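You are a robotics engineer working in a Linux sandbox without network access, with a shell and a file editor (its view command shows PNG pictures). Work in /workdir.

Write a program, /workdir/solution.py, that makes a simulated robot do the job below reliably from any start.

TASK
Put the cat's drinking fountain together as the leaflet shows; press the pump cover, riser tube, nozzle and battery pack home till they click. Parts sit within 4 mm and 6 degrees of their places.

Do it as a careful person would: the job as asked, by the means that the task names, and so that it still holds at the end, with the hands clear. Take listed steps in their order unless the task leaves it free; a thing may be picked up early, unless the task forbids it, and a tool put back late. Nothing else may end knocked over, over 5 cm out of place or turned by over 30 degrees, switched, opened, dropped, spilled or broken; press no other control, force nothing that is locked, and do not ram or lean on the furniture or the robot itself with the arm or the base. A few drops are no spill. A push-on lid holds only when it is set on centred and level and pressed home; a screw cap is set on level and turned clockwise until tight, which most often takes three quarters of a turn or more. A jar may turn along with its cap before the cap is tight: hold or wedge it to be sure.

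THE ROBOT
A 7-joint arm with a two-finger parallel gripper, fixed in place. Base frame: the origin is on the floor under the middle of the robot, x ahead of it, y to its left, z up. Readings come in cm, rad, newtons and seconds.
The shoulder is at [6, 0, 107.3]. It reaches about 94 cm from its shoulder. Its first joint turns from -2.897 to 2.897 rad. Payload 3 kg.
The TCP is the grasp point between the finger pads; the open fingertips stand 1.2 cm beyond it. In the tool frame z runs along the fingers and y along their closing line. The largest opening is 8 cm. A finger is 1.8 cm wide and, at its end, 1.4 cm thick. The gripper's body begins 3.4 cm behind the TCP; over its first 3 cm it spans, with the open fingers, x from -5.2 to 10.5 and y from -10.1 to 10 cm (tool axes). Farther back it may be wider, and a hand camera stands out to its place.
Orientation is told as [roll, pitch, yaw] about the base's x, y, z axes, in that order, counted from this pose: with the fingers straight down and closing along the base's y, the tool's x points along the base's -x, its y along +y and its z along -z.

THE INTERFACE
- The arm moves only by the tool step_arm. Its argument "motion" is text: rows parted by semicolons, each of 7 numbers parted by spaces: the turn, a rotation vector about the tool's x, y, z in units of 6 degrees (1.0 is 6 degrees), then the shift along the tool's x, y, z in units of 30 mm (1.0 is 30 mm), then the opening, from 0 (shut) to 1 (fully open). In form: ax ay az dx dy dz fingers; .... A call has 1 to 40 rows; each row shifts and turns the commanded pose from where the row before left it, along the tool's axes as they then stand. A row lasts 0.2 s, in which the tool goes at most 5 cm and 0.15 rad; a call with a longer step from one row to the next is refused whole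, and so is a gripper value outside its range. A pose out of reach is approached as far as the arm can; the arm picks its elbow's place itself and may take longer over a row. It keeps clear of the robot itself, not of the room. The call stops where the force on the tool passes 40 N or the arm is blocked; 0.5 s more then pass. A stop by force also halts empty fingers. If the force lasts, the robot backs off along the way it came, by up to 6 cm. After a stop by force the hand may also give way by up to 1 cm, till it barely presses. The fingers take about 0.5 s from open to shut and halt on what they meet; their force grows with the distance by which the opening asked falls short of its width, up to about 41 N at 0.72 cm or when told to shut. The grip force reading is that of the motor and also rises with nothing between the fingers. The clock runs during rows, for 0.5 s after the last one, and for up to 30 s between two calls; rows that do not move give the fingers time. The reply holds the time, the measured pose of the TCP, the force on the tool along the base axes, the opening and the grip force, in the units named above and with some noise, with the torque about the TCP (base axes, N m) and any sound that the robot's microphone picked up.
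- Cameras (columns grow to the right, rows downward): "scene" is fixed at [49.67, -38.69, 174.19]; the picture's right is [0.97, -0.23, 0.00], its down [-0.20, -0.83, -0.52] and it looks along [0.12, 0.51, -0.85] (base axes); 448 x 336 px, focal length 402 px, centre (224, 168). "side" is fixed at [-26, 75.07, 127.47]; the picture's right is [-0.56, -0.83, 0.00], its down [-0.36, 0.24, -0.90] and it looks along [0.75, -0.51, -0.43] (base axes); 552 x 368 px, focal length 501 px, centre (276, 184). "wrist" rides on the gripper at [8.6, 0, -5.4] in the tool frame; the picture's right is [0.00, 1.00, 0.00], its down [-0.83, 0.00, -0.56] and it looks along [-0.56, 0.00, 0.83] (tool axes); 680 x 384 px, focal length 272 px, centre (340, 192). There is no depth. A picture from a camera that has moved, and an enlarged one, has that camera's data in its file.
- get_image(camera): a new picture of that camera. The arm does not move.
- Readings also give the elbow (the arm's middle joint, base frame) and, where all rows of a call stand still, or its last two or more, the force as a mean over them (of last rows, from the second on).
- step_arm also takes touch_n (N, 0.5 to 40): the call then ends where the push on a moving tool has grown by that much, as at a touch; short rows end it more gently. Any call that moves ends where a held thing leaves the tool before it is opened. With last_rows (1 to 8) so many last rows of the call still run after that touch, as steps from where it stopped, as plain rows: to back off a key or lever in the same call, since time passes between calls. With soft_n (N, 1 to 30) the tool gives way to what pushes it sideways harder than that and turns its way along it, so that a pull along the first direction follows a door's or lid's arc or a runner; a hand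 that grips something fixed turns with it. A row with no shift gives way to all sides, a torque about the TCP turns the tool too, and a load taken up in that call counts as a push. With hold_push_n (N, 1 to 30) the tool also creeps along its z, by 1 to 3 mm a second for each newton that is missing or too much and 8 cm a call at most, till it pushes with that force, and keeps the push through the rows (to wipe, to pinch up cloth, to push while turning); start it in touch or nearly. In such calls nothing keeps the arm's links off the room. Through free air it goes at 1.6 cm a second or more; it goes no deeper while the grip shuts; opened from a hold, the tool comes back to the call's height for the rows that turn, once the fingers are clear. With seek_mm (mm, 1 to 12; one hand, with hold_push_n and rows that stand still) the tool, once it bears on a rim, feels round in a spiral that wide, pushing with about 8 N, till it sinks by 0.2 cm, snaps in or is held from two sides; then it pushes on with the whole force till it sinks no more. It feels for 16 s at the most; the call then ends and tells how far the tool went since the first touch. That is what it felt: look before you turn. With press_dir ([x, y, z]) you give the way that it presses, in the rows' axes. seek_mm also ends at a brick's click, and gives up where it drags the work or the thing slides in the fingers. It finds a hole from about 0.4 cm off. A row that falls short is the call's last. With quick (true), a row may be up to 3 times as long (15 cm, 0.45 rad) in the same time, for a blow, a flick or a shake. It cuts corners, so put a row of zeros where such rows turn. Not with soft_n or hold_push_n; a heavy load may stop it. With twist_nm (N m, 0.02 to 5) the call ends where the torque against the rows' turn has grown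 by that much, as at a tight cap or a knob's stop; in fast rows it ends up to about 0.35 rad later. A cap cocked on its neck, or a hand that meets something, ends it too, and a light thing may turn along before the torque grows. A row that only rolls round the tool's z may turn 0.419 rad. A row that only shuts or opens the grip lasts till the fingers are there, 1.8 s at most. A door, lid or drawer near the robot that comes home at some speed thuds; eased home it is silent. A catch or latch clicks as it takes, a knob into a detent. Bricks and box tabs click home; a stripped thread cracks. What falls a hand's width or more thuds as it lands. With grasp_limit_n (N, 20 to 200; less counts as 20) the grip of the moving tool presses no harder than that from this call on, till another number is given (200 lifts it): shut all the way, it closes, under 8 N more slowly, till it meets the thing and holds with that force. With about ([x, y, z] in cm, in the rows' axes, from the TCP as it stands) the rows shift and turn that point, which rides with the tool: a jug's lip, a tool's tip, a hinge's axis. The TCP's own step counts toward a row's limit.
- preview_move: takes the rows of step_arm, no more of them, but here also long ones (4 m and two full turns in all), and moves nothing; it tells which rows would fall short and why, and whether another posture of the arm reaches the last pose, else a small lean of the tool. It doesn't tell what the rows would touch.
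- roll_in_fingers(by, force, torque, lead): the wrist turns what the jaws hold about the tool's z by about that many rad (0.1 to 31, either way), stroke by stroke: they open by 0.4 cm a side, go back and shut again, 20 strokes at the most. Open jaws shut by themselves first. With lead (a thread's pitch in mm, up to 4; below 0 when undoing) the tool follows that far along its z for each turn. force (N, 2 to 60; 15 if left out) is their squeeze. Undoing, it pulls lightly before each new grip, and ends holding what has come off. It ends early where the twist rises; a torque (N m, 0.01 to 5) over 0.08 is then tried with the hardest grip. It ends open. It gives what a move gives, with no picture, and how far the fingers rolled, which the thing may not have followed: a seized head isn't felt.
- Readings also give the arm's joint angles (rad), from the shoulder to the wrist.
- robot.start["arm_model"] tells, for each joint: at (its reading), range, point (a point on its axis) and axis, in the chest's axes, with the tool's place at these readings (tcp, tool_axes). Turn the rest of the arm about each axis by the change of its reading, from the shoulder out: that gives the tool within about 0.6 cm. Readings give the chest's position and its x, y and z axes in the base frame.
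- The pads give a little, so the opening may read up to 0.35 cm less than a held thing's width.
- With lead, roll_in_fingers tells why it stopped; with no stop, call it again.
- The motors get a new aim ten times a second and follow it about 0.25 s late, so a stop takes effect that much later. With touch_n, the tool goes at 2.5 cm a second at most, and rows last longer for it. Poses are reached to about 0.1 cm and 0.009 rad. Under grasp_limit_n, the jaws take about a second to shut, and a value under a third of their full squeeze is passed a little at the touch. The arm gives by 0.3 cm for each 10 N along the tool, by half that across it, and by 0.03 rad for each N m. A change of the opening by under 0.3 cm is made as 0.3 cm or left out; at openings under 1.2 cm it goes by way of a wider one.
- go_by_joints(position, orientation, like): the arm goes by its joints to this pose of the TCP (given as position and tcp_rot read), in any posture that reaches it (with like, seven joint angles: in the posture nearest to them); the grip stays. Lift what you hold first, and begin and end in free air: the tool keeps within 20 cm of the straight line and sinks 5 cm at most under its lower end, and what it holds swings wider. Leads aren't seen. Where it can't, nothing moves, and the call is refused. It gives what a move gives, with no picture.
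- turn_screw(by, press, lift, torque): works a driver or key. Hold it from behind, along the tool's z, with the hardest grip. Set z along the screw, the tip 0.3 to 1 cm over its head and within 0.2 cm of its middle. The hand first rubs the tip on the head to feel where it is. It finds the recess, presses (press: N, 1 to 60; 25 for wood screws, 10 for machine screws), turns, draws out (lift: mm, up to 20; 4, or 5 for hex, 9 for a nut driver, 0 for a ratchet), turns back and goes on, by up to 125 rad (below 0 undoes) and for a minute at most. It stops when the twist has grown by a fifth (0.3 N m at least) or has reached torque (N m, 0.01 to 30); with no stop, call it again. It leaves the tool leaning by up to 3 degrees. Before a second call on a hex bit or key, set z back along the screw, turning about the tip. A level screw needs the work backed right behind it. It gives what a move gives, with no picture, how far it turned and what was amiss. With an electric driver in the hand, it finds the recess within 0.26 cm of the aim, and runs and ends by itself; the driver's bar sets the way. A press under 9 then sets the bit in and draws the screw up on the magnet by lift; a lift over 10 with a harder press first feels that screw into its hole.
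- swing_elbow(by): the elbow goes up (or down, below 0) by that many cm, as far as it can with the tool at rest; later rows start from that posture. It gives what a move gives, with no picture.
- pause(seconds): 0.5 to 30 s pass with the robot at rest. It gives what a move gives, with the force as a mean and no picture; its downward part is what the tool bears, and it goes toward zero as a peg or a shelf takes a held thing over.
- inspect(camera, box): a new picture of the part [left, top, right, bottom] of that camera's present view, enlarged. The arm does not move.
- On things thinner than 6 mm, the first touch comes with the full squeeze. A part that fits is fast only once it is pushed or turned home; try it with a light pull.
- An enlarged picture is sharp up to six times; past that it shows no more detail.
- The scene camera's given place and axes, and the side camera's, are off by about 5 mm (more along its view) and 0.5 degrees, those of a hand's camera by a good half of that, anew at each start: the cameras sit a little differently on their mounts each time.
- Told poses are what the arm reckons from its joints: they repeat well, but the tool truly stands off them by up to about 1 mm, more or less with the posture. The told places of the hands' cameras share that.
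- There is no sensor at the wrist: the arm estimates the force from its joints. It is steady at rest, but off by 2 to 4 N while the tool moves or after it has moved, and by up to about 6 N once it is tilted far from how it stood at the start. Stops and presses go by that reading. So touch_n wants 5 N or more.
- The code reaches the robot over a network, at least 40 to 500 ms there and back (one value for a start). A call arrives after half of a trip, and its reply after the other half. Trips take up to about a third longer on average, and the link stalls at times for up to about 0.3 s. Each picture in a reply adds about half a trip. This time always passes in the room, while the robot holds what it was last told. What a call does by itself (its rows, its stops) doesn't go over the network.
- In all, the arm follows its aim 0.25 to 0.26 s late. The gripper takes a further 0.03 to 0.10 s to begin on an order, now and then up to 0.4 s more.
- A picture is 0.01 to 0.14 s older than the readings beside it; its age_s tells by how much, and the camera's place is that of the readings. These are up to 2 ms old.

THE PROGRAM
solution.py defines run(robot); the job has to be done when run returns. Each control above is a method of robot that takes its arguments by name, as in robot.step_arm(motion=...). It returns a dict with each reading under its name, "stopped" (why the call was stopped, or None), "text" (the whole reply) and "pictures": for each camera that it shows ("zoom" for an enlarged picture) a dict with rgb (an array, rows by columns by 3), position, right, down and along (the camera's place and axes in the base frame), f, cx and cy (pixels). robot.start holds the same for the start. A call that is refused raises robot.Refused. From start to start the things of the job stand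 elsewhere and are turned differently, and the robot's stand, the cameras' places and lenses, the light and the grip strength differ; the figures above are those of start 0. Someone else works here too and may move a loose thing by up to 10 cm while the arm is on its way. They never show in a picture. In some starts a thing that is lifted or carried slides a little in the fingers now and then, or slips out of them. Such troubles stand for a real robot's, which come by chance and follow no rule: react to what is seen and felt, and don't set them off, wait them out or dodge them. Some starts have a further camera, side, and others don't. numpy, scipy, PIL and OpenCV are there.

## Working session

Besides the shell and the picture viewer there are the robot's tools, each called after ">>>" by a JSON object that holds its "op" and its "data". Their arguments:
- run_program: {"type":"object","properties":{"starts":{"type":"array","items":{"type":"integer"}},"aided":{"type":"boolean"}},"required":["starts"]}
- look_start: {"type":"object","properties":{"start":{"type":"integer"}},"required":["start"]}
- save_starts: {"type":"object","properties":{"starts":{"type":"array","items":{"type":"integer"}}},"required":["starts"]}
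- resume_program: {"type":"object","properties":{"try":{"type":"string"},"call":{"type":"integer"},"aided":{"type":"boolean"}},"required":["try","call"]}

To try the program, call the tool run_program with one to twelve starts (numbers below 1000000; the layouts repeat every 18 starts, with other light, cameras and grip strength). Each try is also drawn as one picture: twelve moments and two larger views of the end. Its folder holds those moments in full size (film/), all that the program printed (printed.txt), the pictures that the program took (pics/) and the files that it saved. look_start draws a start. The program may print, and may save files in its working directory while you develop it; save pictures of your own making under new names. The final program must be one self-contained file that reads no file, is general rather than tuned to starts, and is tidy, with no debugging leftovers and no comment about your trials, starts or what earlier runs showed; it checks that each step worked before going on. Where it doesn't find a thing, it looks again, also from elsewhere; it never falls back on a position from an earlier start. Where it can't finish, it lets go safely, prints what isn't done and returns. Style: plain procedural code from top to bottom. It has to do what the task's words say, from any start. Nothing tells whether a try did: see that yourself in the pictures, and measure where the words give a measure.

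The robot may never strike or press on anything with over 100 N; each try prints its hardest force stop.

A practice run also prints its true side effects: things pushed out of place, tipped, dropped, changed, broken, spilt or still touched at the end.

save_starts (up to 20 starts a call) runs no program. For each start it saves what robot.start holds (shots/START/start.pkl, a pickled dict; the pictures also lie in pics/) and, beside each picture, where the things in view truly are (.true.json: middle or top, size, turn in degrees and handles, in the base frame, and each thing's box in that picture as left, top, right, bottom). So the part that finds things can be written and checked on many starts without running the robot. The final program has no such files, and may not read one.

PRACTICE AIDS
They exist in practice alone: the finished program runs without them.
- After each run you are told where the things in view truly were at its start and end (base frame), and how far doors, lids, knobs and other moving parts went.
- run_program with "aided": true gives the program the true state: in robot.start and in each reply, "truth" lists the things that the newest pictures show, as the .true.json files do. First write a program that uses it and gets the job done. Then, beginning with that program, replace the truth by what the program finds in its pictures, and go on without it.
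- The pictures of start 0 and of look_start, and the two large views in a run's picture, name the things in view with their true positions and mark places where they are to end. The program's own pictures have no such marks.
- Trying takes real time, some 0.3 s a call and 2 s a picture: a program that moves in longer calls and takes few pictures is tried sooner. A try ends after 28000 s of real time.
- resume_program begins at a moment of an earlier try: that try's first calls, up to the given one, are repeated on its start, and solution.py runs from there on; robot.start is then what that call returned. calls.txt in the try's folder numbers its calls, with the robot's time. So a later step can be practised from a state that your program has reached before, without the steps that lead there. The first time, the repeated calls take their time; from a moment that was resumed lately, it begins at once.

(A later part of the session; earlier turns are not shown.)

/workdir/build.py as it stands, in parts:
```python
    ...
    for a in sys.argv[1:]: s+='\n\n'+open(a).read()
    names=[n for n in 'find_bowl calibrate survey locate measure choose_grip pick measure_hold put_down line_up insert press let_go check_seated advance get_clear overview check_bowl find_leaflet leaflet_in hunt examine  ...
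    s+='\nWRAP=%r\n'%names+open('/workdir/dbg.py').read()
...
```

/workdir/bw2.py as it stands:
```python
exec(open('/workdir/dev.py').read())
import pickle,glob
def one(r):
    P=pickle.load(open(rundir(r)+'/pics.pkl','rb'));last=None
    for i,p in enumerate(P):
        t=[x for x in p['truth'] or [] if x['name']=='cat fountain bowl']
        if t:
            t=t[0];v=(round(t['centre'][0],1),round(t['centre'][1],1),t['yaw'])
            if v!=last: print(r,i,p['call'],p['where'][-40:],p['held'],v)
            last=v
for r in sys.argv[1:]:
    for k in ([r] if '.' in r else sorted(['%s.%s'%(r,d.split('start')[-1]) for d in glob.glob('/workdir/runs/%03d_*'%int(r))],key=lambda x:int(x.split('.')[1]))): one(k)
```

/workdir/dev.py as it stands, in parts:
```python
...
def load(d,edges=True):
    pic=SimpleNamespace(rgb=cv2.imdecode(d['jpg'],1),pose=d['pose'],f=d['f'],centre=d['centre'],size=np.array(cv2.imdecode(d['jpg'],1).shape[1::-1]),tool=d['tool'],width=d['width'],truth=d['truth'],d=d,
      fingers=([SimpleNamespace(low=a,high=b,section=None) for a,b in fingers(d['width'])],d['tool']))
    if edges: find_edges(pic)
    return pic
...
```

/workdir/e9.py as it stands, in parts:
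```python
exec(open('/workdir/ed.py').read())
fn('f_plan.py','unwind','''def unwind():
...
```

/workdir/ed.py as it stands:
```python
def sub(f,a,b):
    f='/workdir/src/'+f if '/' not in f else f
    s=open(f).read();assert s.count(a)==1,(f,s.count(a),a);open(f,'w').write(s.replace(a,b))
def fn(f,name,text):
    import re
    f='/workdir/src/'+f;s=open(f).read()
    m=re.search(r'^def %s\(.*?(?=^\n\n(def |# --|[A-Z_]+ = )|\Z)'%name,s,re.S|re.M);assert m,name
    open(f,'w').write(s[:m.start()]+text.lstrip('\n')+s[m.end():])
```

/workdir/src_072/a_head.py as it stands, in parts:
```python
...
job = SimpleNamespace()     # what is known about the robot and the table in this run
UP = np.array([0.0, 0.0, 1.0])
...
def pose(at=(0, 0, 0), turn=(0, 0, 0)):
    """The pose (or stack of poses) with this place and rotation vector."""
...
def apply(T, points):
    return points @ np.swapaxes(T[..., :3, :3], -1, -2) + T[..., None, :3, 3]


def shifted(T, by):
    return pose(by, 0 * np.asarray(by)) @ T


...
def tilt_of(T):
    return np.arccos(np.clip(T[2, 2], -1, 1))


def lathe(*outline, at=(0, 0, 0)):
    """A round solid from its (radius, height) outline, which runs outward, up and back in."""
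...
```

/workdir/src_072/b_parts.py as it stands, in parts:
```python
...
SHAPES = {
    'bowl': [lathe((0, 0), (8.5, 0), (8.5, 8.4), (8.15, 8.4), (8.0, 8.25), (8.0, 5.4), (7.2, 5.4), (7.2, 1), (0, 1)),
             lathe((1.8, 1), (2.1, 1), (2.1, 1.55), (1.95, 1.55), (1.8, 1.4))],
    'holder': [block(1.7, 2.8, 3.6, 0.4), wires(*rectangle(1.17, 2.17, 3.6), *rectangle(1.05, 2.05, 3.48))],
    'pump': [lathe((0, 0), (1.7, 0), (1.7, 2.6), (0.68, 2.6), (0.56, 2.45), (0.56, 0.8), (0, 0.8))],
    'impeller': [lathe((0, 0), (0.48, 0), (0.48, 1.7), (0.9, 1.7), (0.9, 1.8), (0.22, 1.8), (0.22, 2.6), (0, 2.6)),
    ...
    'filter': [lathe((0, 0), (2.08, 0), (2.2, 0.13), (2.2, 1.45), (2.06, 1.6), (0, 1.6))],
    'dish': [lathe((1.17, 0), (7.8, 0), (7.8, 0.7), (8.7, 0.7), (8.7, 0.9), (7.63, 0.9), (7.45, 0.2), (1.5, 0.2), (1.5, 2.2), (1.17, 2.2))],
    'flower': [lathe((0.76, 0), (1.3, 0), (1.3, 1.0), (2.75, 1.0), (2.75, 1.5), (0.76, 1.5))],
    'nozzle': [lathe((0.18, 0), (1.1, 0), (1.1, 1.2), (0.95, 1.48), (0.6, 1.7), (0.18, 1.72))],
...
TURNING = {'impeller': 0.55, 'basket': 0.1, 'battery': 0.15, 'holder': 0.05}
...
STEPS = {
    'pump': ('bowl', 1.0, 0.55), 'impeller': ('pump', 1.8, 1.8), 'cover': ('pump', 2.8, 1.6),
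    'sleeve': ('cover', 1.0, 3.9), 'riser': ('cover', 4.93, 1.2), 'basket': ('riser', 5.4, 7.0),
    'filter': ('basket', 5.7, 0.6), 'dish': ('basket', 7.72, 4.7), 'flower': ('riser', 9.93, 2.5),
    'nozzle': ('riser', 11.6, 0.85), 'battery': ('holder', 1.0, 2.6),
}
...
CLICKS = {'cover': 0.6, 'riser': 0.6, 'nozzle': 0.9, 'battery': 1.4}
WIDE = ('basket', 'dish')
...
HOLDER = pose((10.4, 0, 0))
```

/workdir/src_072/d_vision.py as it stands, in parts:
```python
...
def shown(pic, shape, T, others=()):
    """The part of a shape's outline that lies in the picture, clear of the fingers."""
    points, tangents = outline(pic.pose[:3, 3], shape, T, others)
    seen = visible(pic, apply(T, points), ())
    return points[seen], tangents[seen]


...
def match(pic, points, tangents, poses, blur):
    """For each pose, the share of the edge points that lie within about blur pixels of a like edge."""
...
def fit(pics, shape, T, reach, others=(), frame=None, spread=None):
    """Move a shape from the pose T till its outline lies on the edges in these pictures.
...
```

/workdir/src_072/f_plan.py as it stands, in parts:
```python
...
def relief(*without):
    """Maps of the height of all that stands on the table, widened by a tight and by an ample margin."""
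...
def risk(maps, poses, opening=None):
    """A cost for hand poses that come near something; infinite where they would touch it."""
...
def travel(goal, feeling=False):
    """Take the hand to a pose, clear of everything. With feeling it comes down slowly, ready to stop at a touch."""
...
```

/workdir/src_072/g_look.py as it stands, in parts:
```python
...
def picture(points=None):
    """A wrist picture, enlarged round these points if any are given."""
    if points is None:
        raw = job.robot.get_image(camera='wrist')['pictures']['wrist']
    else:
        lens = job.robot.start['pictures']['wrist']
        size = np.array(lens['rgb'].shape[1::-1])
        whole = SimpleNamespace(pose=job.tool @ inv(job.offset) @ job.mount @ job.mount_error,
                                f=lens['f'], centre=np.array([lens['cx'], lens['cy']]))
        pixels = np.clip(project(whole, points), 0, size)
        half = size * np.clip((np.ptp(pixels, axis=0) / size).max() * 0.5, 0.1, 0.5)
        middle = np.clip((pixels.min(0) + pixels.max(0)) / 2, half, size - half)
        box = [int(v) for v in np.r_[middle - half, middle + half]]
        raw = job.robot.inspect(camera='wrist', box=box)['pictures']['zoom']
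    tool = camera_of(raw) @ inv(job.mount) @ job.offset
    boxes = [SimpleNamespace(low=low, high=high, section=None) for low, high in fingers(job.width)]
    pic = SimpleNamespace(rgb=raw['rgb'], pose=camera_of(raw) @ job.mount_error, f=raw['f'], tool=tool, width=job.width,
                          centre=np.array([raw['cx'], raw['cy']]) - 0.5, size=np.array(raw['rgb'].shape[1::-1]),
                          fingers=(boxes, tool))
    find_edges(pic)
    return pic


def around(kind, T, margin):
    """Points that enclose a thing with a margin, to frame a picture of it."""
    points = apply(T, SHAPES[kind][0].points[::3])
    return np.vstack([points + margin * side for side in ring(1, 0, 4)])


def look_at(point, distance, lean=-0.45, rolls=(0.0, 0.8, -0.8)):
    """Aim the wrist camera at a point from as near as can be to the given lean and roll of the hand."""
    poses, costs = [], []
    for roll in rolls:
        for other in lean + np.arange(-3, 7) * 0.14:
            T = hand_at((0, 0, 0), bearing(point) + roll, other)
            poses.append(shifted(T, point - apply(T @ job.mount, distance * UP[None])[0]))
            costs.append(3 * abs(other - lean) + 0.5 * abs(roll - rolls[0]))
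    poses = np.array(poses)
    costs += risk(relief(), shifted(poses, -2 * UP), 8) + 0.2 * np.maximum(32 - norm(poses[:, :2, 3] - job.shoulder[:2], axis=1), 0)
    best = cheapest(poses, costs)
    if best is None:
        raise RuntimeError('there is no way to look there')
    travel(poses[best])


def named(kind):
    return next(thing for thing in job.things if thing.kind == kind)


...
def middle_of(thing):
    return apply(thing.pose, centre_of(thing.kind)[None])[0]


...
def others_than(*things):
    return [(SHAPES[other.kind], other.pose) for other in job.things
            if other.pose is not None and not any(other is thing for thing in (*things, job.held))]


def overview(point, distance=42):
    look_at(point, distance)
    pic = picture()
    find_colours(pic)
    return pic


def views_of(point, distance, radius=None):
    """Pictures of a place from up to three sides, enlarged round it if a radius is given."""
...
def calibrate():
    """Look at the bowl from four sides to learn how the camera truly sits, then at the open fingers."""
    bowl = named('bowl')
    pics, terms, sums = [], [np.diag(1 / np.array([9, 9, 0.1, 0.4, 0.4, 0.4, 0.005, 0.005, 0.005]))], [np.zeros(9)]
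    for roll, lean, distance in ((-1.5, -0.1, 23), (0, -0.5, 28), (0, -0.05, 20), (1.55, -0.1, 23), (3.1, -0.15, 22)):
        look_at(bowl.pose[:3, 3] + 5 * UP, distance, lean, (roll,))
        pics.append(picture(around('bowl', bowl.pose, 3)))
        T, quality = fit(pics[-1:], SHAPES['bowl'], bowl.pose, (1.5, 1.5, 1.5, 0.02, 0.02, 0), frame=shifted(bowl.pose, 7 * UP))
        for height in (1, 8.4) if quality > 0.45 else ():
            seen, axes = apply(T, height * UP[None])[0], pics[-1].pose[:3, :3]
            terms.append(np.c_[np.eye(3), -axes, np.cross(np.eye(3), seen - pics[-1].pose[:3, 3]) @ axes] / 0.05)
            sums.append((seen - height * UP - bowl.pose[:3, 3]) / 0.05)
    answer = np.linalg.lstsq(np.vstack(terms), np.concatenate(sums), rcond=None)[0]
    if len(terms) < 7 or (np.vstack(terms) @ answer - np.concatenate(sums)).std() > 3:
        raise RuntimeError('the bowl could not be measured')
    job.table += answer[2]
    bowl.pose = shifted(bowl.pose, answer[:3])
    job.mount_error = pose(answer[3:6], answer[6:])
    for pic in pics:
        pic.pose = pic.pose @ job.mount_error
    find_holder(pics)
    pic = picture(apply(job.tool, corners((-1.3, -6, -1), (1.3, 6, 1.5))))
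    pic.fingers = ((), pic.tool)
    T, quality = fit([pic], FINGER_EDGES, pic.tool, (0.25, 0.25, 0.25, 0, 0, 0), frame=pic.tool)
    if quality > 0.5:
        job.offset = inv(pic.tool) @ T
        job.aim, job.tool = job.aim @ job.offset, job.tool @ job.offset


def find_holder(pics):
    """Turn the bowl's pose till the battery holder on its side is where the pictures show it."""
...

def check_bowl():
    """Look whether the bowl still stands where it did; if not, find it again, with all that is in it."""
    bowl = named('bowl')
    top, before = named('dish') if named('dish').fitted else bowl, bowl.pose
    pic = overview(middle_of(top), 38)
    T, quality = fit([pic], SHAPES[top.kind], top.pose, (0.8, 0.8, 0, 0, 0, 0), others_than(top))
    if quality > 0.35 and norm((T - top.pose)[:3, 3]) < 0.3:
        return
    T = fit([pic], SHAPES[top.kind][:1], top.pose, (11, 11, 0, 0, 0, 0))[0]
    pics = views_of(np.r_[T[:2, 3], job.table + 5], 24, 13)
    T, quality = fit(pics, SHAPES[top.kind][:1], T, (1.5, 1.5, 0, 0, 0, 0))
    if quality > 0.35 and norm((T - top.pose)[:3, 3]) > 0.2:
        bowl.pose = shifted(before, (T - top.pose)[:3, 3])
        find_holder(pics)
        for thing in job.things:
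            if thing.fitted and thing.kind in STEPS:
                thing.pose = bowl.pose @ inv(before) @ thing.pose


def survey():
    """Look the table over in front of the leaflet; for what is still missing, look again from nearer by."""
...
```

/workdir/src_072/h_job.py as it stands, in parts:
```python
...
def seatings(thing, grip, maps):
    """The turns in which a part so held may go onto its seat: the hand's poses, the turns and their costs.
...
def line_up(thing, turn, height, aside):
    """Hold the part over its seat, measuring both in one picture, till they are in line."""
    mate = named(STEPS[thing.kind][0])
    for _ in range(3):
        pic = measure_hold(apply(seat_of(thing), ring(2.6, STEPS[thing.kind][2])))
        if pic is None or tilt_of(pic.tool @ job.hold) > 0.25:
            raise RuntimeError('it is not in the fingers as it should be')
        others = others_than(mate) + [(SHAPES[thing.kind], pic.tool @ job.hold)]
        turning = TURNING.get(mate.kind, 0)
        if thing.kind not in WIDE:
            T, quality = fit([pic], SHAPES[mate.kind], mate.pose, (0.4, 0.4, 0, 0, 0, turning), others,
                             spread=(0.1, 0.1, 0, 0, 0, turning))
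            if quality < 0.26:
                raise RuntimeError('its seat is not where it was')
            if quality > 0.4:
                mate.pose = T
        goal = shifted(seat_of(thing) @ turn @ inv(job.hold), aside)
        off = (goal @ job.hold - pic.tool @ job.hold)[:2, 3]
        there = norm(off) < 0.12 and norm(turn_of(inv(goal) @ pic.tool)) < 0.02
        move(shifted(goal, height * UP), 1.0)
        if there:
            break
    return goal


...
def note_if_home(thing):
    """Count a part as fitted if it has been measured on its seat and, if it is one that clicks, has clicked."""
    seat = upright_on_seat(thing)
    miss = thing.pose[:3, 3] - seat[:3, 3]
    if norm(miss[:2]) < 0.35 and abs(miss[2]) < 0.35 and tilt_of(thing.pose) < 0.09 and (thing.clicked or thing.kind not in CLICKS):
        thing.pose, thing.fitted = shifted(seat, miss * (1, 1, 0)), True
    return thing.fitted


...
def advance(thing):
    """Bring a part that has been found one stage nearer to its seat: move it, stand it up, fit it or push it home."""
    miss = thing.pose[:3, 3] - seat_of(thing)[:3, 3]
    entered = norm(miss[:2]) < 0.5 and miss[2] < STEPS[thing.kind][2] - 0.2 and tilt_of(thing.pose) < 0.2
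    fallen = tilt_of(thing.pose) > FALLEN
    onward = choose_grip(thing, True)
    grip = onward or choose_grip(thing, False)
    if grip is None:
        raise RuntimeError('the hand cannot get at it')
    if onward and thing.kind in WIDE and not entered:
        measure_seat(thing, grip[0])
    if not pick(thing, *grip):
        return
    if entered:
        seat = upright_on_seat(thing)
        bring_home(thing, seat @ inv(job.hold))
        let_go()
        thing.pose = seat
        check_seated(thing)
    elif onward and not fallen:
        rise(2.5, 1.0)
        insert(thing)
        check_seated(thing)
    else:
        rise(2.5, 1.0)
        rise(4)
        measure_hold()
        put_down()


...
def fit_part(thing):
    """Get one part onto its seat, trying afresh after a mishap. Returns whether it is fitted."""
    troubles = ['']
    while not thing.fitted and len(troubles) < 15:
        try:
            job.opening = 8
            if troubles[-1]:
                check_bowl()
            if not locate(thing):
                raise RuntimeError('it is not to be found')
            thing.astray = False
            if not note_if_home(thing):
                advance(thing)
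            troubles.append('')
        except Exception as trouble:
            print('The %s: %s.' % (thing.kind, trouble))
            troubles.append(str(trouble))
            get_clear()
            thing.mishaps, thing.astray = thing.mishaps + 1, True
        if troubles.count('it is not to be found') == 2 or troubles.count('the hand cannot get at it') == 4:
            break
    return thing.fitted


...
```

```bash
cd /workdir && cat ed.py && cat > /tmp/e.py <<'E'
exec(open('/workdir/ed.py').read())
fn('g_look','find_holder','''def find_holder(pics, at):
    """The pose of the bowl at a place, turned till the battery holder on its side is where the pictures show it."""
    turns = np.arange(0, 2 * np.pi, 0.015)
    scores = np.zeros(len(turns))
    for part in np.array_split(np.arange(len(turns)), 30):
        poses = pose(np.tile(at, (len(part), 1)), turns[part, None] * UP) @ HOLDER
        for pic in pics:
            points, tangents = shown(pic, SHAPES['holder'], poses[len(part) // 2], [(SHAPES['bowl'], pose(at))])
            if len(points):
                scores[part] += len(points) * (match(pic, points, tangents, poses, 2.0) - 0.2)
    return pose(at, turns[scores.argmax()] * UP)
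''')
sub('g_look','''    bowl.pose = shifted(bowl.pose, answer[:3])
    job.mount_error''','''    job.mount_error''')
sub('g_look','''    find_holder(pics)
    pic = picture(apply(job.tool''','''    bowl.pose = find_holder(pics, bowl.pose[:3, 3] + answer[:3])
    named('holder').pose = bowl.pose @ HOLDER
    pic = picture(apply(job.tool''')
fn('g_look','check_bowl','''def check_bowl():
    """Look whether the bowl still stands as it did; if not, note how it stands now, with all that is in it."""
    bowl, holder = named('bowl'), named('holder')
    top = named('dish') if named('dish').fitted else bowl
    pic = overview(middle_of(top), 38)
    T, quality = fit([pic], SHAPES[top.kind], top.pose, (0.8, 0.8, 0, 0, 0, 0), others_than(top))
    if quality < 0.35 or norm((T - top.pose)[:3, 3]) > 0.3:
        T = fit([pic], SHAPES[top.kind][:1], top.pose, (11, 11, 0, 0, 0, 0))[0]
    pics = views_of(np.r_[T[:2, 3], job.table + 5], 24, 13)
    T, quality = fit(pics, SHAPES[top.kind][:1], T, (1.5, 1.5, 0, 0, 0, 0))
    before, now = bowl.pose, find_holder(pics, np.r_[T[:2, 3], job.table])
    if quality < 0.35 or max(norm((now - before)[:3, 3]), norm((now @ HOLDER - holder.pose)[:3, 3])) < 0.35:
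        return
    for thing in job.things:
        if thing.fitted:
            thing.pose = now @ inv(before) @ thing.pose
            if thing.kind != 'filter':
                thing.pose[:2, 3] = now[:2, 3]
    holder.pose = now @ HOLDER
''')
fn('h_job','measure_seat','''def measure_mate(pic, mate, others):
    """Measure the part that is to take the next one: close round its last place and, failing that, more widely."""
    turning, results = TURNING.get(mate.kind, 0), []
    for wide in (1, 3):
        reach, spread = np.array([(0.45, 0.45, 0, 0, 0, turning), (0.1, 0.1, 0, 0, 0, turning)]) * wide
        results.append(fit([pic], SHAPES[mate.kind], mate.pose, reach, others, spread=spread))
        if results[-1][1] > 0.45:
            break
    T, quality = results[-1] if results[-1][1] > results[0][1] + 0.1 else results[0]
    if quality < 0.3:
        raise RuntimeError('its seat is not where it was')
    if quality > 0.4:
        mate.pose = T


def measure_seat(thing, grip):
    """Measure the seat of a part so wide that it will hide it, from where the hand is going to hold the part."""
    mate = named(STEPS[thing.kind][0])
    hands, _, costs = seatings(thing, grip, relief(thing))
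    travel(shifted(hands[costs.argmin()], (STEPS[thing.kind][2] + 2.5) * UP))
    measure_mate(picture(around(mate.kind, mate.pose, 1)), mate, others_than(mate))
''')
sub('h_job','''        others = others_than(mate) + [(SHAPES[thing.kind], pic.tool @ job.hold)]
        turning = TURNING.get(mate.kind, 0)
        if thing.kind not in WIDE:
            T, quality = fit([pic], SHAPES[mate.kind], mate.pose, (0.4, 0.4, 0, 0, 0, turning), others,
                             spread=(0.1, 0.1, 0, 0, 0, turning))
            if quality < 0.26:
                raise RuntimeError('its seat is not where it was')
            if quality > 0.4:
                mate.pose = T
''','''        if thing.kind not in WIDE:
            measure_mate(pic, mate, others_than(mate) + [(SHAPES[thing.kind], pic.tool @ job.hold)])
''')
sub('h_job','''    if norm(miss[:2]) < 0.35 and abs(miss[2]) < 0.35 and tilt_of(thing.pose) < 0.09 and (thing.clicked or thing.kind not in CLICKS):
''','''    centred = norm(miss[:2]) < (1.5 if thing.clicked else 0.35)
    if centred and abs(miss[2]) < 0.35 and tilt_of(thing.pose) < 0.09 and thing.clicked == (thing.kind in CLICKS):
''')
sub('h_job','''    entered = norm(miss[:2]) < 0.5 and miss[2] < STEPS[thing.kind][2] - 0.2 and tilt_of(thing.pose) < 0.2
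''','''    centred = norm(miss[:2]) < (1.5 if thing.clicked else 0.5)
    entered = centred and miss[2] < STEPS[thing.kind][2] - 0.2 and tilt_of(thing.pose) < 0.2
''')
sub('h_job','''            if troubles[-1]:
                check_bowl()''','''            if troubles[-1] or thing.kind == 'basket':
                check_bowl()''')
sub('b_parts','''    'dish': [lathe((1.17, 0), (7.8, 0), (7.8, 0.7), (8.7, 0.7), (8.7, 0.9), (7.63, 0.9), (7.45, 0.2), (1.5, 0.2), (1.5, 2.2), (1.17, 2.2))],''','''    'dish': [lathe((1.17, 0), (7.8, 0), (7.8, 0.7), (8.7, 0.7), (8.7, 0.9), (7.63, 0.9), (7.45, 0.2), (1.5, 0.2),
                   (1.5, 2.2), (1.17, 2.2))],''')
sub('g_look','''    costs += risk(relief(), shifted(poses, -2 * UP), 8) + 0.2 * np.maximum(32 - norm(poses[:, :2, 3] - job.shoulder[:2], axis=1), 0)
''','''    costs += risk(relief(), shifted(poses, -2 * UP), 8)
    costs += 0.2 * np.maximum(32 - norm(poses[:, :2, 3] - job.shoulder[:2], axis=1), 0)
''')
E
python3 /tmp/e.py; cat build.py; python3 - <<'E'
exec(open('/workdir/dev.py').read())
import collections
Q=collections.defaultdict(list)
for r in (70,72):
  for D in sorted(glob.glob('/workdir/runs/%03d_*'%int(r))):
    P=pickle.load(open(D+'/pics.pkl','rb'))
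    for i,p in enumerate(P):
        if 'measure_seat' in p['where'] or (p['where']=='advance' and p['fits']):
            f=p['fits'][-1];Q[f['kind']].append((round(float(f['q']),2),round(float(norm((f['T']-f['T0'])[:2,3])),2)))
print(dict(Q))
E
```

```text
def sub(f,a,b):
    f='/workdir/src/'+f if '/' not in f else f
    s=open(f).read();assert s.count(a)==1,(f,s.count(a),a);open(f,'w').write(s.replace(a,b))
def fn(f,name,text):
    import re
    f='/workdir/src/'+f;s=open(f).read()
    m=re.search(r'^def %s\(.*?(?=^\n\n(def |# --|[A-Z_]+ = )|\Z)'%name,s,re.S|re.M);assert m,name
    open(f,'w').write(s[:m.start()]+text.lstrip('\n')+s[m.end():])
import glob,sys,re
s=''.join(open(f).read() for f in sorted(glob.glob('/workdir/src/[a-z]_*.py')))
if 'final' not in sys.argv:
    for a in sys.argv[1:]: s+='\n\n'+open(a).read()
    names=[n for n in 'find_bowl calibrate survey locate measure choose_grip pick measure_hold put_down line_up insert press let_go check_seated advance get_clear overview check_bowl find_leaflet leaflet_in hunt examine pose_in colour_peaks confirm work_down bring_home find_flats measure_seat'.split() if 'def %s('%n in s]
    s+='\nWRAP=%r\n'%names+open('/workdir/dbg.py').read()
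open('/workdir/solution.py','w').write(s);compile(s,'s','exec');print(len(s.splitlines()),'lines')
{'riser': [(0.73, 0.02), (0.77, 0.09), (0.71, 0.02), (0.73, 0.1), (0.75, 0.03), (0.69, 0.03), (0.67, 0.07), (0.65, 0.02), (0.78, 0.05), (0.8, 0.05), (0.76, 0.06)], 'basket': [(0.58, 0.05), (0.48, 0.09), (0.52, 0.1), (0.51, 0.18), (0.53, 0.14), (0.53, 0.04), (0.35, 0.03), (0.47, 0.05), (0.46, 0.03), (0.61, 0.11), (0.52, 0.05)]}Traceback (most recent call last):
  File "/tmp/e.py", line 2, in <module>
    fn('g_look','find_holder','''def find_holder(pics, at):
    ~~^^^^^^^^^^^^^^^^^^^^^^^^^^^^^^^^^^^^^^^^^^^^^^^^^^^^^
        """The pose of the bowl at a place, turned till the battery holder on its side is where the pictures show it."""
        ^^^^^^^^^^^^^^^^^^^^^^^^^^^^^^^^^^^^^^^^^^^^^^^^^^^^^^^^^^^^^^^^^^^^^^^^^^^^^^^^^^^^^^^^^^^^^^^^^^^^^^^^^^^^^^^^
    ...<8 lines>...
        return pose(at, turns[scores.argmax()] * UP)
        ^^^^^^^^^^^^^^^^^^^^^^^^^^^^^^^^^^^^^^^^^^^^
    ''')
    ^^^^
  File "<string>", line 6, in fn
FileNotFoundError: [Errno 2] No such file or directory: '/workdir/src/g_look'
```

```bash
cd /workdir && sed -i "s/'g_look'/'g_look.py'/; s/'h_job'/'h_job.py'/; s/'b_parts'/'b_parts.py'/" /tmp/e.py && python3 - <<'E'
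s=open('/tmp/e.py').read()
s=s.replace("""    if quality > 0.4:
        mate.pose = T


def measure_seat""","""    mate.pose = T


def measure_seat""")
open('/tmp/e.py','w').write(s)
E
python3 /tmp/e.py && python3 build.py final && python3 lint.py; diff <(cat src_072/*.py) <(cat src/*.py) | grep -c '^[<>]'; python3 build.py; cat src/e_find.py
```

```text
1701 lines
unused ['run']
long []
86
1778 lines


# ---------------------------------------------------------------- finding things on the table

def on_plane(pic, pixels, z):
    rays = np.c_[(pixels - pic.centre) / pic.f, np.ones(len(pixels))] @ pic.pose[:3, :3].T
    return pic.pose[:3, 3] + rays * (z - pic.pose[2, 3]) / np.minimum(rays[:, 2:], -0.05)


def corners(low, high):
    return np.where(np.indices((2, 2, 2)).reshape(3, -1).T, high, low)


def blank(pic, points):
    """Leave out of the search the part of the picture that these points enclose."""
    hull = cv2.convexHull(np.int32(np.clip(project(pic, points), -1e4, 1e4)))
    pic.clear &= cv2.fillConvexPoly(np.zeros(pic.clear.shape, np.uint8), hull, 1) == 0


def find_colours(pic):
    """Add a mask for each colour, judged against the table's own colour round about."""
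    pic.clear = np.ones(pic.rgb.shape[:2], bool)
    for low, high in fingers(pic.width):
        blank(pic, apply(pic.tool, corners(low - 0.1, high + 0.1)))
    image = np.log(cv2.GaussianBlur(pic.rgb.astype(np.float32), (0, 0), 0.8) + 8)
    red, green, blue = cv2.split(cv2.GaussianBlur(image, (0, 0), 1.0))
    light = image.mean(2)
    contrast = cv2.GaussianBlur(np.hypot(*np.gradient(light)), (0, 0), 1.5)
    tone = np.dstack([red - green, blue - green, light, contrast])
    places = on_plane(pic, np.indices(light.shape)[::-1].reshape(2, -1).T, job.table).reshape(*light.shape, 3)
    near = norm(places - job.middle, axis=2)
    plain = pic.clear & (contrast < 0.02) & (abs(tone[..., :2]).max(2) < 0.2)
    tone[..., :3] -= np.median(tone[plain & (near <= np.quantile(near[plain], 0.4))], 0)[:3]
    for _ in range(4):
        weight = np.float32(plain & (abs(tone[..., :2]).max(2) < 0.04) & (abs(tone[..., 2]) < 0.17))
        sums = cv2.GaussianBlur(np.dstack([tone[..., :3] * weight[..., None], weight])[::8, ::8], (0, 0), 7)
        tone[..., :3] -= cv2.resize(sums[..., :3] / (sums[..., 3:] + 0.02), light.shape[::-1])
    pic.masks = {colour: (cv2.inRange(tone, *np.array(ranges, float).T.copy()) > 0) & pic.clear & (near < 75)
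                 for colour, ranges in COLOURS.items()}


def share(pic, mask, points):
    """The share of these points (along the last axis but one) that the mask covers in the picture."""
    pixels = project(pic, points)
    return (mask[lookup(mask, pixels)] & in_frame(pic, pixels)).mean(-1)


def spot(pic, kind):
    """The places where a thing of this kind seems to rest on the table, as (score, pose)."""
    colour, face, radius = LOOKS[kind]
    mask, rest = pic.masks[colour] & pic.clear, LYING.get(kind, np.eye(4))
    points, tangents = outline(60 * UP, SHAPES[kind][:1], rest)
    few = np.random.default_rng(0).permutation(len(points))[:64]
    step = 0.45 if radius > 7 else 0.25
    marks = on_plane(pic, np.argwhere(mask)[:, ::-1], job.table + face[0, 2])
    marks = np.unique(np.round(marks[:, :2] / step) @ [1, 1j]) * step
    marks = np.c_[marks.real, marks.imag, np.full(len(marks), job.table + face[0, 2])]
    turns = {'riser': np.arange(0, 6.28, 0.1), 'battery': np.arange(0, 3.14, 0.1), 'block': np.arange(0, 1.57, 0.15)}
    scores, poses = [], []
    for turn in turns.get(kind, [0]):
        turned = pose(turn=turn * UP)
        places = marks - apply(turned, face)[0]
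        for point in apply(turned, face)[[3, 5, 8]] if kind in turns else ():
            places = places[share(pic, mask, places[:, None] + point) > 0]
        coloured = share(pic, mask, places[:, None] + apply(turned, face))
        places, coloured = places[coloured > 0.55], coloured[coloured > 0.55]
        beside = apply(turned, patch(3, 1.9, 0)) if kind == 'riser' else ring(radius + 1.8, 0, 16)
        around = share(pic, pic.masks['table'], places[:, None] + beside)
        kept = around > (0.55 if kind in ('impeller', 'riser') else 0.1)
        poses.append(pose(places[kept]) @ turned @ rest)
        scores.append(match(pic, points[few], tangents[few], poses[-1], 1.6) * coloured[kept] * (0.7 + 0.3 * around[kept]))
    scores, poses, found = np.concatenate(scores), np.concatenate(poses), []
    while len(scores) and scores.max() > 0.25 and len(found) < 6:
        best = poses[scores.argmax()]
        found.append((scores.max(), best))
        apart = norm((poses @ inv(rest))[:, :3, 3] - (best @ inv(rest))[:3, 3], axis=1) > 1.5 * radius
        scores, poses = scores[apart], poses[apart]
    return found


def leaflet_points(across, upward):
    return np.array([(x * LEAFLET.half, s * LEAFLET.run, s * LEAFLET.height) for x in across for s in upward])


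def leaflet_in(pics, near):
    """The leaflet's pose near a place, where its print covers the table and bare table borders it, and a score."""
    frame = pose(near, (bearing(near) - np.pi / 2) * UP)
    inside = leaflet_points(np.linspace(-0.98, 0.98, 15), (0.015, 0.05, 0.15, 0.3))
    outside = np.vstack([leaflet_points(np.linspace(-1, 1, 21), (0,)) - (0, 0.6, 0),
                         leaflet_points(np.linspace(-1, 1, 11), (0,)) - (0, 2.5, 0),
                         leaflet_points((-1.2, -1.1, -1.03, 1.03, 1.1, 1.2), (0.01, 0.08, 0.16, 0.25))])
    maps = [cv2.GaussianBlur(pic.clear * (1 - 2 * np.float32(pic.masks['grey'])), (0, 0), 1.5) for pic in pics]

    def poses(q):
        return frame @ pose(q * (1, 1, 0), q[..., 2:] * UP)

    def score(q, size):
        total = 0
        for pic, printed in zip(pics, maps):
            for sign, points in ((1, inside), (-1, outside)):
                pixels = project(pic, apply(poses(q), points))
                total = total + sign * (printed[lookup(printed, pixels)] * in_frame(pic, pixels)).mean(-1)
        return total

    best = search(score, np.array([26, 16, 0.9]), 16000)
    return poses(best), score(best, 0) / len(pics)
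```

>>> {"op": "run_program", "data": {"starts": [21,18,19,20,22,23,24,25], "aided": true}}

```text
start 21: the program ran to its end; ended at 903 s after 599 calls; force stops 0; side effects: none; picture: runs/073_start21/film.png
truly, at the start (base frame, cm): cat fountain bowl middle [31.6, 54.0, 78.2], turned 2.0 degrees; fountain pump middle [-4.7, 36.8, 75.3], turned 93.0 degrees; impeller middle [12.3, 35.4, 75.3], turned -34.0 degrees; foam sleeve middle [13.7, 46.9, 75.7], turned 86.0 degrees; filter basket middle [-0.9, 61.1, 75.7], turned -178.0 degrees; carbon filter middle [28.8, 69.3, 74.8], turned 75.0 degrees; carbon filter middle [37.7, 36.7, 74.8], turned -70.0 degrees; carbon filter middle [54.9, 39.7, 74.8], turned -51.0 degrees; steel drinking dish middle [62.6, 61.9, 75.1], turned 93.0 degrees; flower spout middle [65.0, 38.5, 74.8], turned -121.0 degrees; pump cover middle [21.3, 37.8, 75.6], turned 46.0 degrees; riser tube middle [-15.4, 43.6, 74.9], turned 44.0 degrees; nozzle middle [45.8, 57.0, 74.8], turned -88.0 degrees; battery pack middle [48.2, 42.6, 75.0], turned 91.0 degrees; small drying block middle [4.5, 42.8, 74.8], turned 0.0 degrees
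truly, at the end (base frame, cm): cat fountain bowl middle [31.6, 54.0, 78.2], turned 2.0 degrees; fountain pump middle [29.8, 54.0, 76.3], turned 49.0 degrees; foam sleeve middle [29.9, 53.9, 76.7], turned 72.0 degrees; filter basket middle [29.7, 54.0, 81.1], turned 122.0 degrees; carbon filter middle [29.5, 58.5, 80.6], turned -74.0 degrees; carbon filter middle [25.8, 51.6, 80.5], turned 145.0 degrees; steel drinking dish middle [29.7, 54.0, 82.8], turned 93.0 degrees; flower spout middle [29.7, 54.0, 84.7], turned -89.0 degrees; pump cover middle [29.8, 54.0, 78.4], turned 32.0 degrees; riser tube middle [29.8, 54.0, 82.7], turned 61.0 degrees; nozzle middle [29.8, 54.0, 86.5], turned 154.0 degrees; battery pack middle [40.3, 54.3, 78.1], turned -179.0 degrees; fountain leaflet middle [29.2, 86.5, 87.3], turned 4.0 degrees; small drying block middle [4.5, 42.8, 74.8], turned 0.0 degrees
The filter: the fingers missed it.
The fountain is put together.
calls 599 pics 124 cpu 77 t 903.0

start 18: the program ran to its end; ended at 756 s after 596 calls; force stops 0; side effects: none; picture: runs/073_start18/film.png
truly, at the start (base frame, cm): cat fountain bowl middle [59.8, 24.7, 78.2], turned -45.0 degrees; fountain pump middle [46.7, 36.2, 75.3], turned 128.0 degrees; impeller middle [37.1, 40.9, 75.3], turned -83.0 degrees; foam sleeve middle [32.6, 49.0, 75.7], turned -138.0 degrees; filter basket middle [41.8, 59.5, 75.7], turned 44.0 degrees; carbon filter middle [49.4, 8.5, 74.8], turned 63.0 degrees; carbon filter middle [66.6, 0.6, 74.8], turned 65.0 degrees; carbon filter middle [70.5, 9.5, 74.8], turned -153.0 degrees; steel drinking dish middle [88.8, 14.0, 75.1], turned -29.0 degrees; flower spout middle [74.4, -5.2, 74.8], turned -25.0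 degrees; pump cover middle [47.0, 16.8, 75.6], turned 134.0 degrees; riser tube middle [38.7, 21.7, 74.9], turned -172.0 degrees; nozzle middle [76.3, 27.5, 74.8], turned -49.0 degrees; battery pack middle [56.1, -2.9, 75.0], turned -145.0 degrees; small drying block middle [33.4, 34.2, 74.8], turned -45.0 degrees
truly, at the end (base frame, cm): cat fountain bowl middle [59.8, 24.8, 78.2], turned -45.0 degrees; fountain pump middle [58.6, 26.1, 76.3], turned 174.0 degrees; impeller middle [58.6, 26.1, 77.1], turned -104.0 degrees; foam sleeve middle [58.5, 26.0, 76.7], turned -166.0 degrees; filter basket middle [58.6, 26.2, 81.1], turned 75.0 degrees; carbon filter middle [59.8, 21.9, 80.6], turned -27.0 degrees; carbon filter middle [61.8, 29.4, 80.5], turned 110.0 degrees; carbon filter middle [54.2, 27.4, 80.5], turned -168.0 degrees; steel drinking dish middle [58.6, 26.2, 82.8], turned -45.0 degrees; flower spout middle [58.6, 26.1, 84.7], turned 5.0 degrees; pump cover middle [58.6, 26.1, 78.4], turned 150.0 degrees; riser tube middle [58.6, 26.1, 82.7], turned 15.0 degrees; nozzle middle [58.6, 26.1, 86.5], turned -65.0 degrees; battery pack middle [65.9, 18.7, 78.1], turned 135.0 degrees; fountain leaflet middle [77.9, 50.8, 87.3], turned -46.0 degrees; small drying block middle [33.4, 34.2, 74.8], turned -45.0 degrees
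The battery: the hand met something on its way down.
The battery: it slipped out of the fingers.
The fountain is put together.
calls 596 pics 124 cpu 80 t 756.2

start 19: the program ran to its end; ended at 671 s after 545 calls; force stops 0; side effects: none; picture: runs/073_start19/film.png
truly, at the start (base frame, cm): cat fountain bowl middle [25.4, 61.2, 78.2], turned -92.0 degrees; fountain pump middle [4.1, 63.9, 75.3], turned 159.0 degrees; impeller middle [13.6, 64.2, 75.3], turned 102.0 degrees; foam sleeve middle [13.4, 40.5, 75.7], turned 58.0 degrees; filter basket middle [-10.1, 73.5, 75.7], turned -7.0 degrees; carbon filter middle [46.1, 43.5, 74.8], turned -28.0 degrees; carbon filter middle [64.3, 49.1, 74.8], turned 43.0 degrees; carbon filter middle [41.6, 63.6, 74.8], turned 139.0 degrees; steel drinking dish middle [57.3, 68.3, 75.1], turned 9.0 degrees; flower spout middle [30.5, 42.9, 74.8], turned -140.0 degrees; pump cover middle [-6.8, 52.7, 75.6], turned 87.0 degrees; riser tube middle [8.4, 50.8, 74.9], turned 109.0 degrees; nozzle middle [40.9, 69.9, 74.8], turned -53.0 degrees; battery pack middle [55.1, 45.7, 75.0], turned -45.0 degrees; small drying block middle [-0.5, 47.8, 74.8], turned 0.0 degrees
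truly, at the end (base frame, cm): cat fountain bowl middle [25.4, 61.2, 78.2], turned -92.0 degrees; fountain pump middle [25.4, 63.0, 76.3], turned 142.0 degrees; impeller middle [25.4, 62.9, 77.1], turned -2.0 degrees; foam sleeve middle [25.5, 63.0, 76.7], turned 57.0 degrees; filter basket middle [25.4, 63.0, 81.1], turned -93.0 degrees; carbon filter middle [22.9, 59.2, 80.6], turned -16.0 degrees; carbon filter middle [29.9, 62.7, 80.5], turned -125.0 degrees; carbon filter middle [23.3, 67.0, 80.6], turned 106.0 degrees; steel drinking dish middle [25.3, 63.0, 82.8], turned 21.0 degrees; flower spout middle [25.4, 62.9, 84.7], turned -128.0 degrees; pump cover middle [25.4, 63.0, 78.4], turned 59.0 degrees; riser tube middle [25.4, 63.0, 82.7], turned 56.0 degrees; nozzle middle [25.4, 63.0, 86.5], turned -146.0 degrees; battery pack middle [25.1, 52.6, 78.1], turned 87.0 degrees; small drying block middle [-0.5, 47.8, 74.8], turned 0.0 degrees; fountain leaflet middle [25.7, 91.9, 87.3], turned 3.0 degrees
The sleeve: it slipped out of the fingers.
The fountain is put together.
calls 545 pics 112 cpu 67 t 671.1

start 20: the program ran to its end; ended at 664 s after 552 calls; force stops 0; side effects: none; picture: runs/073_start20/film.png
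truly, at the start (base frame, cm): cat fountain bowl middle [49.9, -24.4, 78.2], turned -90.0 degrees; fountain pump middle [47.3, 7.9, 75.3], turned -15.0 degrees; impeller middle [47.4, -0.9, 75.3], turned 99.0 degrees; foam sleeve middle [35.0, -10.6, 75.7], turned -13.0 degrees; filter basket middle [59.4, -2.1, 75.7], turned 90.0 degrees; carbon filter middle [34.0, -48.7, 74.8], turned 32.0 degrees; carbon filter middle [62.8, -44.9, 74.8], turned 43.0 degrees; carbon filter middle [33.0, -60.4, 74.8], turned -59.0 degrees; steel drinking dish middle [48.9, -51.1, 75.1], turned 179.0 degrees; flower spout middle [32.3, -37.3, 74.8], turned -167.0 degrees; pump cover middle [53.5, 14.7, 75.6], turned -23.0 degrees; riser tube middle [44.0, -7.5, 74.9], turned 125.0 degrees; nozzle middle [32.9, -26.6, 74.8], turned -174.0 degrees; battery pack middle [64.1, -61.0, 75.0], turned 157.0 degrees
truly, at the end (base frame, cm): cat fountain bowl middle [49.9, -24.4, 78.2], turned -90.0 degrees; fountain pump middle [49.9, -22.7, 76.3], turned -58.0 degrees; impeller middle [49.8, -22.7, 77.1], turned 31.0 degrees; foam sleeve middle [49.9, -22.6, 76.7], turned -28.0 degrees; filter basket middle [49.8, -22.7, 81.1], turned 30.0 degrees; carbon filter middle [54.3, -22.8, 80.5], turned 93.0 degrees; carbon filter middle [47.5, -18.9, 80.5], turned 28.0 degrees; carbon filter middle [47.5, -26.7, 80.5], turned -120.0 degrees; steel drinking dish middle [49.8, -22.7, 82.8], turned -166.0 degrees; flower spout middle [49.8, -22.7, 84.7], turned -134.0 degrees; pump cover middle [49.9, -22.7, 78.4], turned -66.0 degrees; riser tube middle [49.9, -22.7, 82.7], turned -1.0 degrees; nozzle middle [49.9, -22.7, 86.5], turned -175.0 degrees; battery pack middle [50.0, -33.1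, 78.1], turned 90.0 degrees; fountain leaflet middle [81.1, -34.0, 87.3], turned -90.0 degrees; small drying block middle [37.8, 0.5, 74.8], turned -90.0 degrees
The fountain is put together.
calls 552 pics 114 cpu 67 t 663.7

start 22: the program ran to its end; ended at 789 s after 563 calls; force stops 0; side effects: none; picture: runs/073_start22/film.png
truly, at the start (base frame, cm): cat fountain bowl middle [11.3, 58.8, 78.2], turned 7.0 degrees; fountain pump middle [41.1, 52.0, 75.3], turned 2.0 degrees; impeller middle [30.5, 48.8, 75.3], turned -179.0 degrees; foam sleeve middle [21.7, 43.3, 75.7], turned -109.0 degrees; filter basket middle [-13.4, 61.8, 75.7], turned 123.0 degrees; carbon filter middle [36.9, 67.4, 74.8], turned -93.0 degrees; carbon filter middle [40.8, 45.9, 74.8], turned 17.0 degrees; carbon filter middle [65.5, 45.2, 74.8], turned 106.0 degrees; steel drinking dish middle [58.1, 65.8, 75.1], turned 4.0 degrees; flower spout middle [50.3, 40.8, 74.8], turned -78.0 degrees; pump cover middle [-6.6, 38.6, 75.6], turned -18.0 degrees; riser tube middle [7.0, 37.6, 74.9], turned 151.0 degrees; nozzle middle [42.1, 35.5, 74.8], turned -9.0 degrees; battery pack middle [71.2, 59.1, 75.0], turned 87.0 degrees; small drying block middle [4.5, 42.8, 74.8], turned 0.0 degrees
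truly, at the end (base frame, cm): cat fountain bowl middle [11.2, 58.8, 78.2], turned 5.0 degrees; fountain pump middle [9.3, 58.7, 76.3], turned 32.0 degrees; foam sleeve middle [9.4, 58.7, 76.7], turned -103.0 degrees; filter basket middle [9.3, 58.7, 81.1], turned 128.0 degrees; carbon filter middle [13.6, 57.0, 80.5], turned -51.0 degrees; carbon filter middle [5.7, 55.8, 80.6], turned -67.0 degrees; steel drinking dish middle [9.3, 58.6, 82.8], turned 38.0 degrees; flower spout middle [9.4, 58.7, 84.7], turned -42.0 degrees; pump cover middle [9.3, 58.7, 78.4], turned -37.0 degrees; riser tube middle [9.3, 58.7, 82.7], turned 70.0 degrees; nozzle middle [9.3, 58.7, 86.5], turned 28.0 degrees; battery pack middle [19.7, 59.6, 78.1], turned 6.0 degrees; fountain leaflet middle [25.2, 84.3, 87.3], turned -2.0 degrees; small drying block middle [4.5, 42.8, 74.8], turned 0.0 degrees
The impeller: it is no longer where it was.
The fountain is put together.
calls 563 pics 122 cpu 67 t 789.2

start 23: the program ran to its end; ended at 878 s after 557 calls; force stops 0; side effects: none; picture: runs/073_start23/film.png
truly, at the start (base frame, cm): cat fountain bowl middle [21.6, 55.9, 78.2], turned 1.0 degrees; fountain pump middle [17.9, 42.4, 75.3], turned 31.0 degrees; impeller middle [3.2, 39.1, 75.3], turned -96.0 degrees; foam sleeve middle [12.4, 70.3, 75.7], turned -76.0 degrees; filter basket middle [-16.8, 61.2, 75.7], turned 119.0 degrees; carbon filter middle [38.7, 38.1, 74.8], turned 40.0 degrees; carbon filter middle [25.4, 35.7, 74.8], turned 10.0 degrees; carbon filter middle [49.7, 40.2, 74.8], turned -93.0 degrees; steel drinking dish middle [60.8, 56.8, 75.1], turned -65.0 degrees; flower spout middle [-0.2, 59.3, 74.8], turned -125.0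 degrees; pump cover middle [8.5, 35.1, 75.6], turned 171.0 degrees; riser tube middle [4.9, 47.2, 74.9], turned -50.0 degrees; nozzle middle [53.4, 34.8, 74.8], turned -154.0 degrees; battery pack middle [64.4, 36.4, 75.0], turned 100.0 degrees
truly, at the end (base frame, cm): cat fountain bowl middle [21.6, 55.9, 78.2], turned 1.0 degrees; fountain pump middle [19.8, 55.9, 76.3], turned -150.0 degrees; impeller middle [19.8, 55.9, 77.1], turned -105.0 degrees; foam sleeve middle [19.8, 55.9, 76.7], turned -59.0 degrees; filter basket middle [19.8, 56.0, 81.1], turned 121.0 degrees; carbon filter middle [19.7, 60.5, 80.5], turned 86.0 degrees; carbon filter middle [15.8, 53.7, 80.6], turned 161.0 degrees; carbon filter middle [23.8, 53.8, 80.6], turned 135.0 degrees; steel drinking dish middle [19.8, 56.1, 82.8], turned -30.0 degrees; flower spout middle [19.8, 55.9, 84.7], turned -150.0 degrees; pump cover middle [19.8, 55.9, 78.4], turned 155.0 degrees; riser tube middle [19.8, 55.9, 82.7], turned 0.0 degrees; nozzle middle [19.8, 55.9, 86.5], turned -119.0 degrees; battery pack middle [30.2, 56.1, 78.1], turned -179.0 degrees; fountain leaflet middle [19.0, 85.7, 87.3], turned 0.0 degrees; small drying block middle [-5.5, 42.8, 74.8], turned 0.0 degrees
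The filter: it slipped out of the fingers.
The fountain is put together.
calls 557 pics 117 cpu 68 t 877.7

start 24: the program ran to its end; ended at 786 s after 527 calls; force stops 0; side effects: none; picture: runs/073_start24/film.png
truly, at the start (base frame, cm): cat fountain bowl middle [26.0, 50.1, 78.2], turned -175.0 degrees; fountain pump middle [30.6, 33.8, 75.3], turned 39.0 degrees; impeller middle [-1.2, 55.0, 75.3], turned -53.0 degrees; foam sleeve middle [-0.6, 45.6, 75.7], turned 16.0 degrees; filter basket middle [-6.9, 73.5, 75.7], turned -168.0 degrees; carbon filter middle [45.3, 56.3, 74.8], turned -16.0 degrees; carbon filter middle [49.7, 32.2, 74.8], turned 164.0 degrees; carbon filter middle [41.9, 47.6, 74.8], turned -25.0 degrees; steel drinking dish middle [69.9, 51.7, 75.1], turned -103.0 degrees; flower spout middle [60.6, 33.5, 74.8], turned -132.0 degrees; pump cover middle [-15.4, 43.0, 75.6], turned 74.0 degrees; riser tube middle [8.8, 60.6, 74.9], turned -119.0 degrees; nozzle middle [54.2, 61.4, 74.8], turned -123.0 degrees; battery pack middle [39.9, 35.2, 75.0], turned 104.0 degrees
truly, at the end (base frame, cm): cat fountain bowl middle [26.0, 50.1, 78.2], turned -175.0 degrees; fountain pump middle [27.7, 50.2, 76.3], turned 27.0 degrees; impeller middle [27.7, 50.2, 77.1], turned -88.0 degrees; foam sleeve middle [27.7, 50.3, 76.7], turned -26.0 degrees; filter basket middle [27.5, 50.2, 81.1], turned -175.0 degrees; carbon filter middle [23.4, 52.1, 80.5], turned 93.0 degrees; carbon filter middle [31.2, 52.7, 80.6], turned 169.0 degrees; steel drinking dish middle [27.5, 50.1, 82.8], turned -68.0 degrees; flower spout middle [27.5, 50.2, 84.7], turned -98.0 degrees; pump cover middle [27.6, 50.2, 78.5],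 turned 19.0 degrees; riser tube middle [27.6, 50.1, 82.7], turned 65.0 degrees; nozzle middle [27.5, 50.1, 86.5], turned -103.0 degrees; battery pack middle [17.4, 49.4, 78.1], turned 5.0 degrees; small drying block middle [4.5, 37.8, 74.8], turned 0.0 degrees; fountain leaflet middle [30.1, 80.2, 87.3], turned 3.0 degrees
The fountain is put together.
calls 527 pics 113 cpu 58 t 785.6

start 25: the program ran to its end; ended at 731 s after 508 calls; force stops 0; side effects: none; picture: runs/073_start25/film.png
truly, at the start (base frame, cm): cat fountain bowl middle [55.2, 36.5, 78.2], turned 177.0 degrees; fountain pump middle [35.7, 52.1, 75.3], turned -17.0 degrees; impeller middle [38.1, 46.3, 75.3], turned 147.0 degrees; foam sleeve middle [32.3, 64.7, 75.7], turned -22.0 degrees; filter basket middle [60.8, 58.0, 75.7], turned 174.0 degrees; carbon filter middle [39.4, 13.4, 74.8], turned 3.0 degrees; carbon filter middle [39.4, 22.8, 74.8], turned -109.0 degrees; carbon filter middle [46.8, 13.3, 74.8], turned -22.0 degrees; steel drinking dish middle [68.9, -1.7, 75.1], turned -129.0 degrees; flower spout middle [56.1, 20.6, 74.8], turned 69.0 degrees; pump cover middle [37.2, 32.0, 75.6], turned -166.0 degrees; riser tube middle [44.0, 53.1, 74.9], turned 67.0 degrees; nozzle middle [71.4, 26.0, 74.8], turned -59.0 degrees; battery pack middle [52.0, -6.8, 75.0], turned 94.0 degrees
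truly, at the end (base frame, cm): cat fountain bowl middle [55.2, 36.5, 78.2], turned 177.0 degrees; fountain pump middle [56.9, 36.4, 76.3], turned -35.0 degrees; impeller middle [56.9, 36.4, 77.1], turned 132.0 degrees; foam sleeve middle [57.0, 36.5, 76.7], turned -56.0 degrees; filter basket middle [56.9, 36.4, 81.1], turned 176.0 degrees; carbon filter middle [56.6, 31.9, 80.6], turned -45.0 degrees; carbon filter middle [53.1, 38.9, 80.6], turned 8.0 degrees; carbon filter middle [60.8, 38.5, 80.5], turned -10.0 degrees; steel drinking dish middle [56.9, 36.4, 82.8], turned -87.0 degrees; flower spout middle [56.9, 36.4, 84.7], turned 52.0 degrees; pump cover middle [56.9, 36.4, 78.4], turned -170.0 degrees; riser tube middle [56.9, 36.4, 82.7], turned 56.0 degrees; nozzle middle [56.9, 36.4, 86.5], turned -14.0 degrees; battery pack middle [46.6, 37.0, 78.1], turned -3.0 degrees; small drying block middle [42.8, 60.5, 74.8], turned -90.0 degrees; fountain leaflet middle [87.1, 43.2, 87.3], turned -87.0 degrees
The fountain is put together.
calls 508 pics 108 cpu 49 t 731.1
```

```bash
cd /workdir && python3 rep.py 73; python3 bw2.py 73
```

```text
== 073_start18 ['The fountain is put together.', 'calls 596 pics 124 cpu 80 t 756.2']
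   337 dish L seek 
   448 battery examine 464! the hand met something on its way down 
   481 battery examine 501! it slipped out of the fingers 
   517 battery hunt examine put_down 
   556 battery examine L seek 
== 073_start19 ['The fountain is put together.', 'calls 545 pics 112 cpu 67 t 671.1']
   122 sleeve 138! it slipped out of the fingers 
   152 sleeve hunt examine L 
   221 riser examine L 
   505 battery examine L 
== 073_start20 ['The fountain is put together.', 'calls 552 pics 114 cpu 67 t 663.7']
   174 riser examine put_down 
   482 battery examine put_down 
   510 battery examine L seek 
== 073_start21 ['The fountain is put together.', 'calls 599 pics 124 cpu 77 t 903.0']
   261 filter 274! the fingers missed it 
   289 filter examine hunt examine L 
   388 dish L seek 
   502 battery examine put_down 
   532 battery examine put_down 
== 073_start22 ['The fountain is put together.', 'calls 563 pics 122 cpu 67 t 789.2']
   61 impeller 69! it is no longer where it was 
   83 impeller hunt examine put_down 
   232 riser examine L seek 
   328 filter L seek 
   406 dish L seek 
   523 battery L seek 
== 073_start23 ['The fountain is put together.', 'calls 557 pics 117 cpu 68 t 877.7']
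   167 riser examine put_down 
   197 riser examine L 
   340 filter THUD@355 355! it slipped out of the fingers 
   369 filter hunt examine L 
   489 battery  
== 073_start24 ['The fountain is put together.', 'calls 527 pics 113 cpu 58 t 785.6']
   194 riser examine L 
   459 battery  
   493 battery L seek 
== 073_start25 ['The fountain is put together.', 'calls 508 pics 108 cpu 49 t 731.1']
   173 riser examine L 
   442 battery  
   475 battery L seek 
73.18 0 3 find_bowl/overview None (59.8, 24.7, -45.0)
73.18 76 366 advance/check_seated None (59.8, 24.8, -45.0)
73.19 0 3 find_bowl/overview None (25.4, 61.2, -92.0)
73.20 0 3 find_bowl/overview None (49.9, -24.4, -90.0)
73.21 0 3 find_bowl/overview None (31.6, 54.0, 2.0)
73.22 0 3 find_bowl/overview None (11.3, 58.8, 7.0)
73.22 78 354 advance/check_seated None (11.2, 58.8, 5.0)
73.23 0 3 find_bowl/overview None (21.6, 55.9, 1.0)
73.24 0 3 find_bowl/overview None (26.0, 50.1, -175.0)
73.25 0 3 find_bowl/overview None (55.2, 36.5, 177.0)
```

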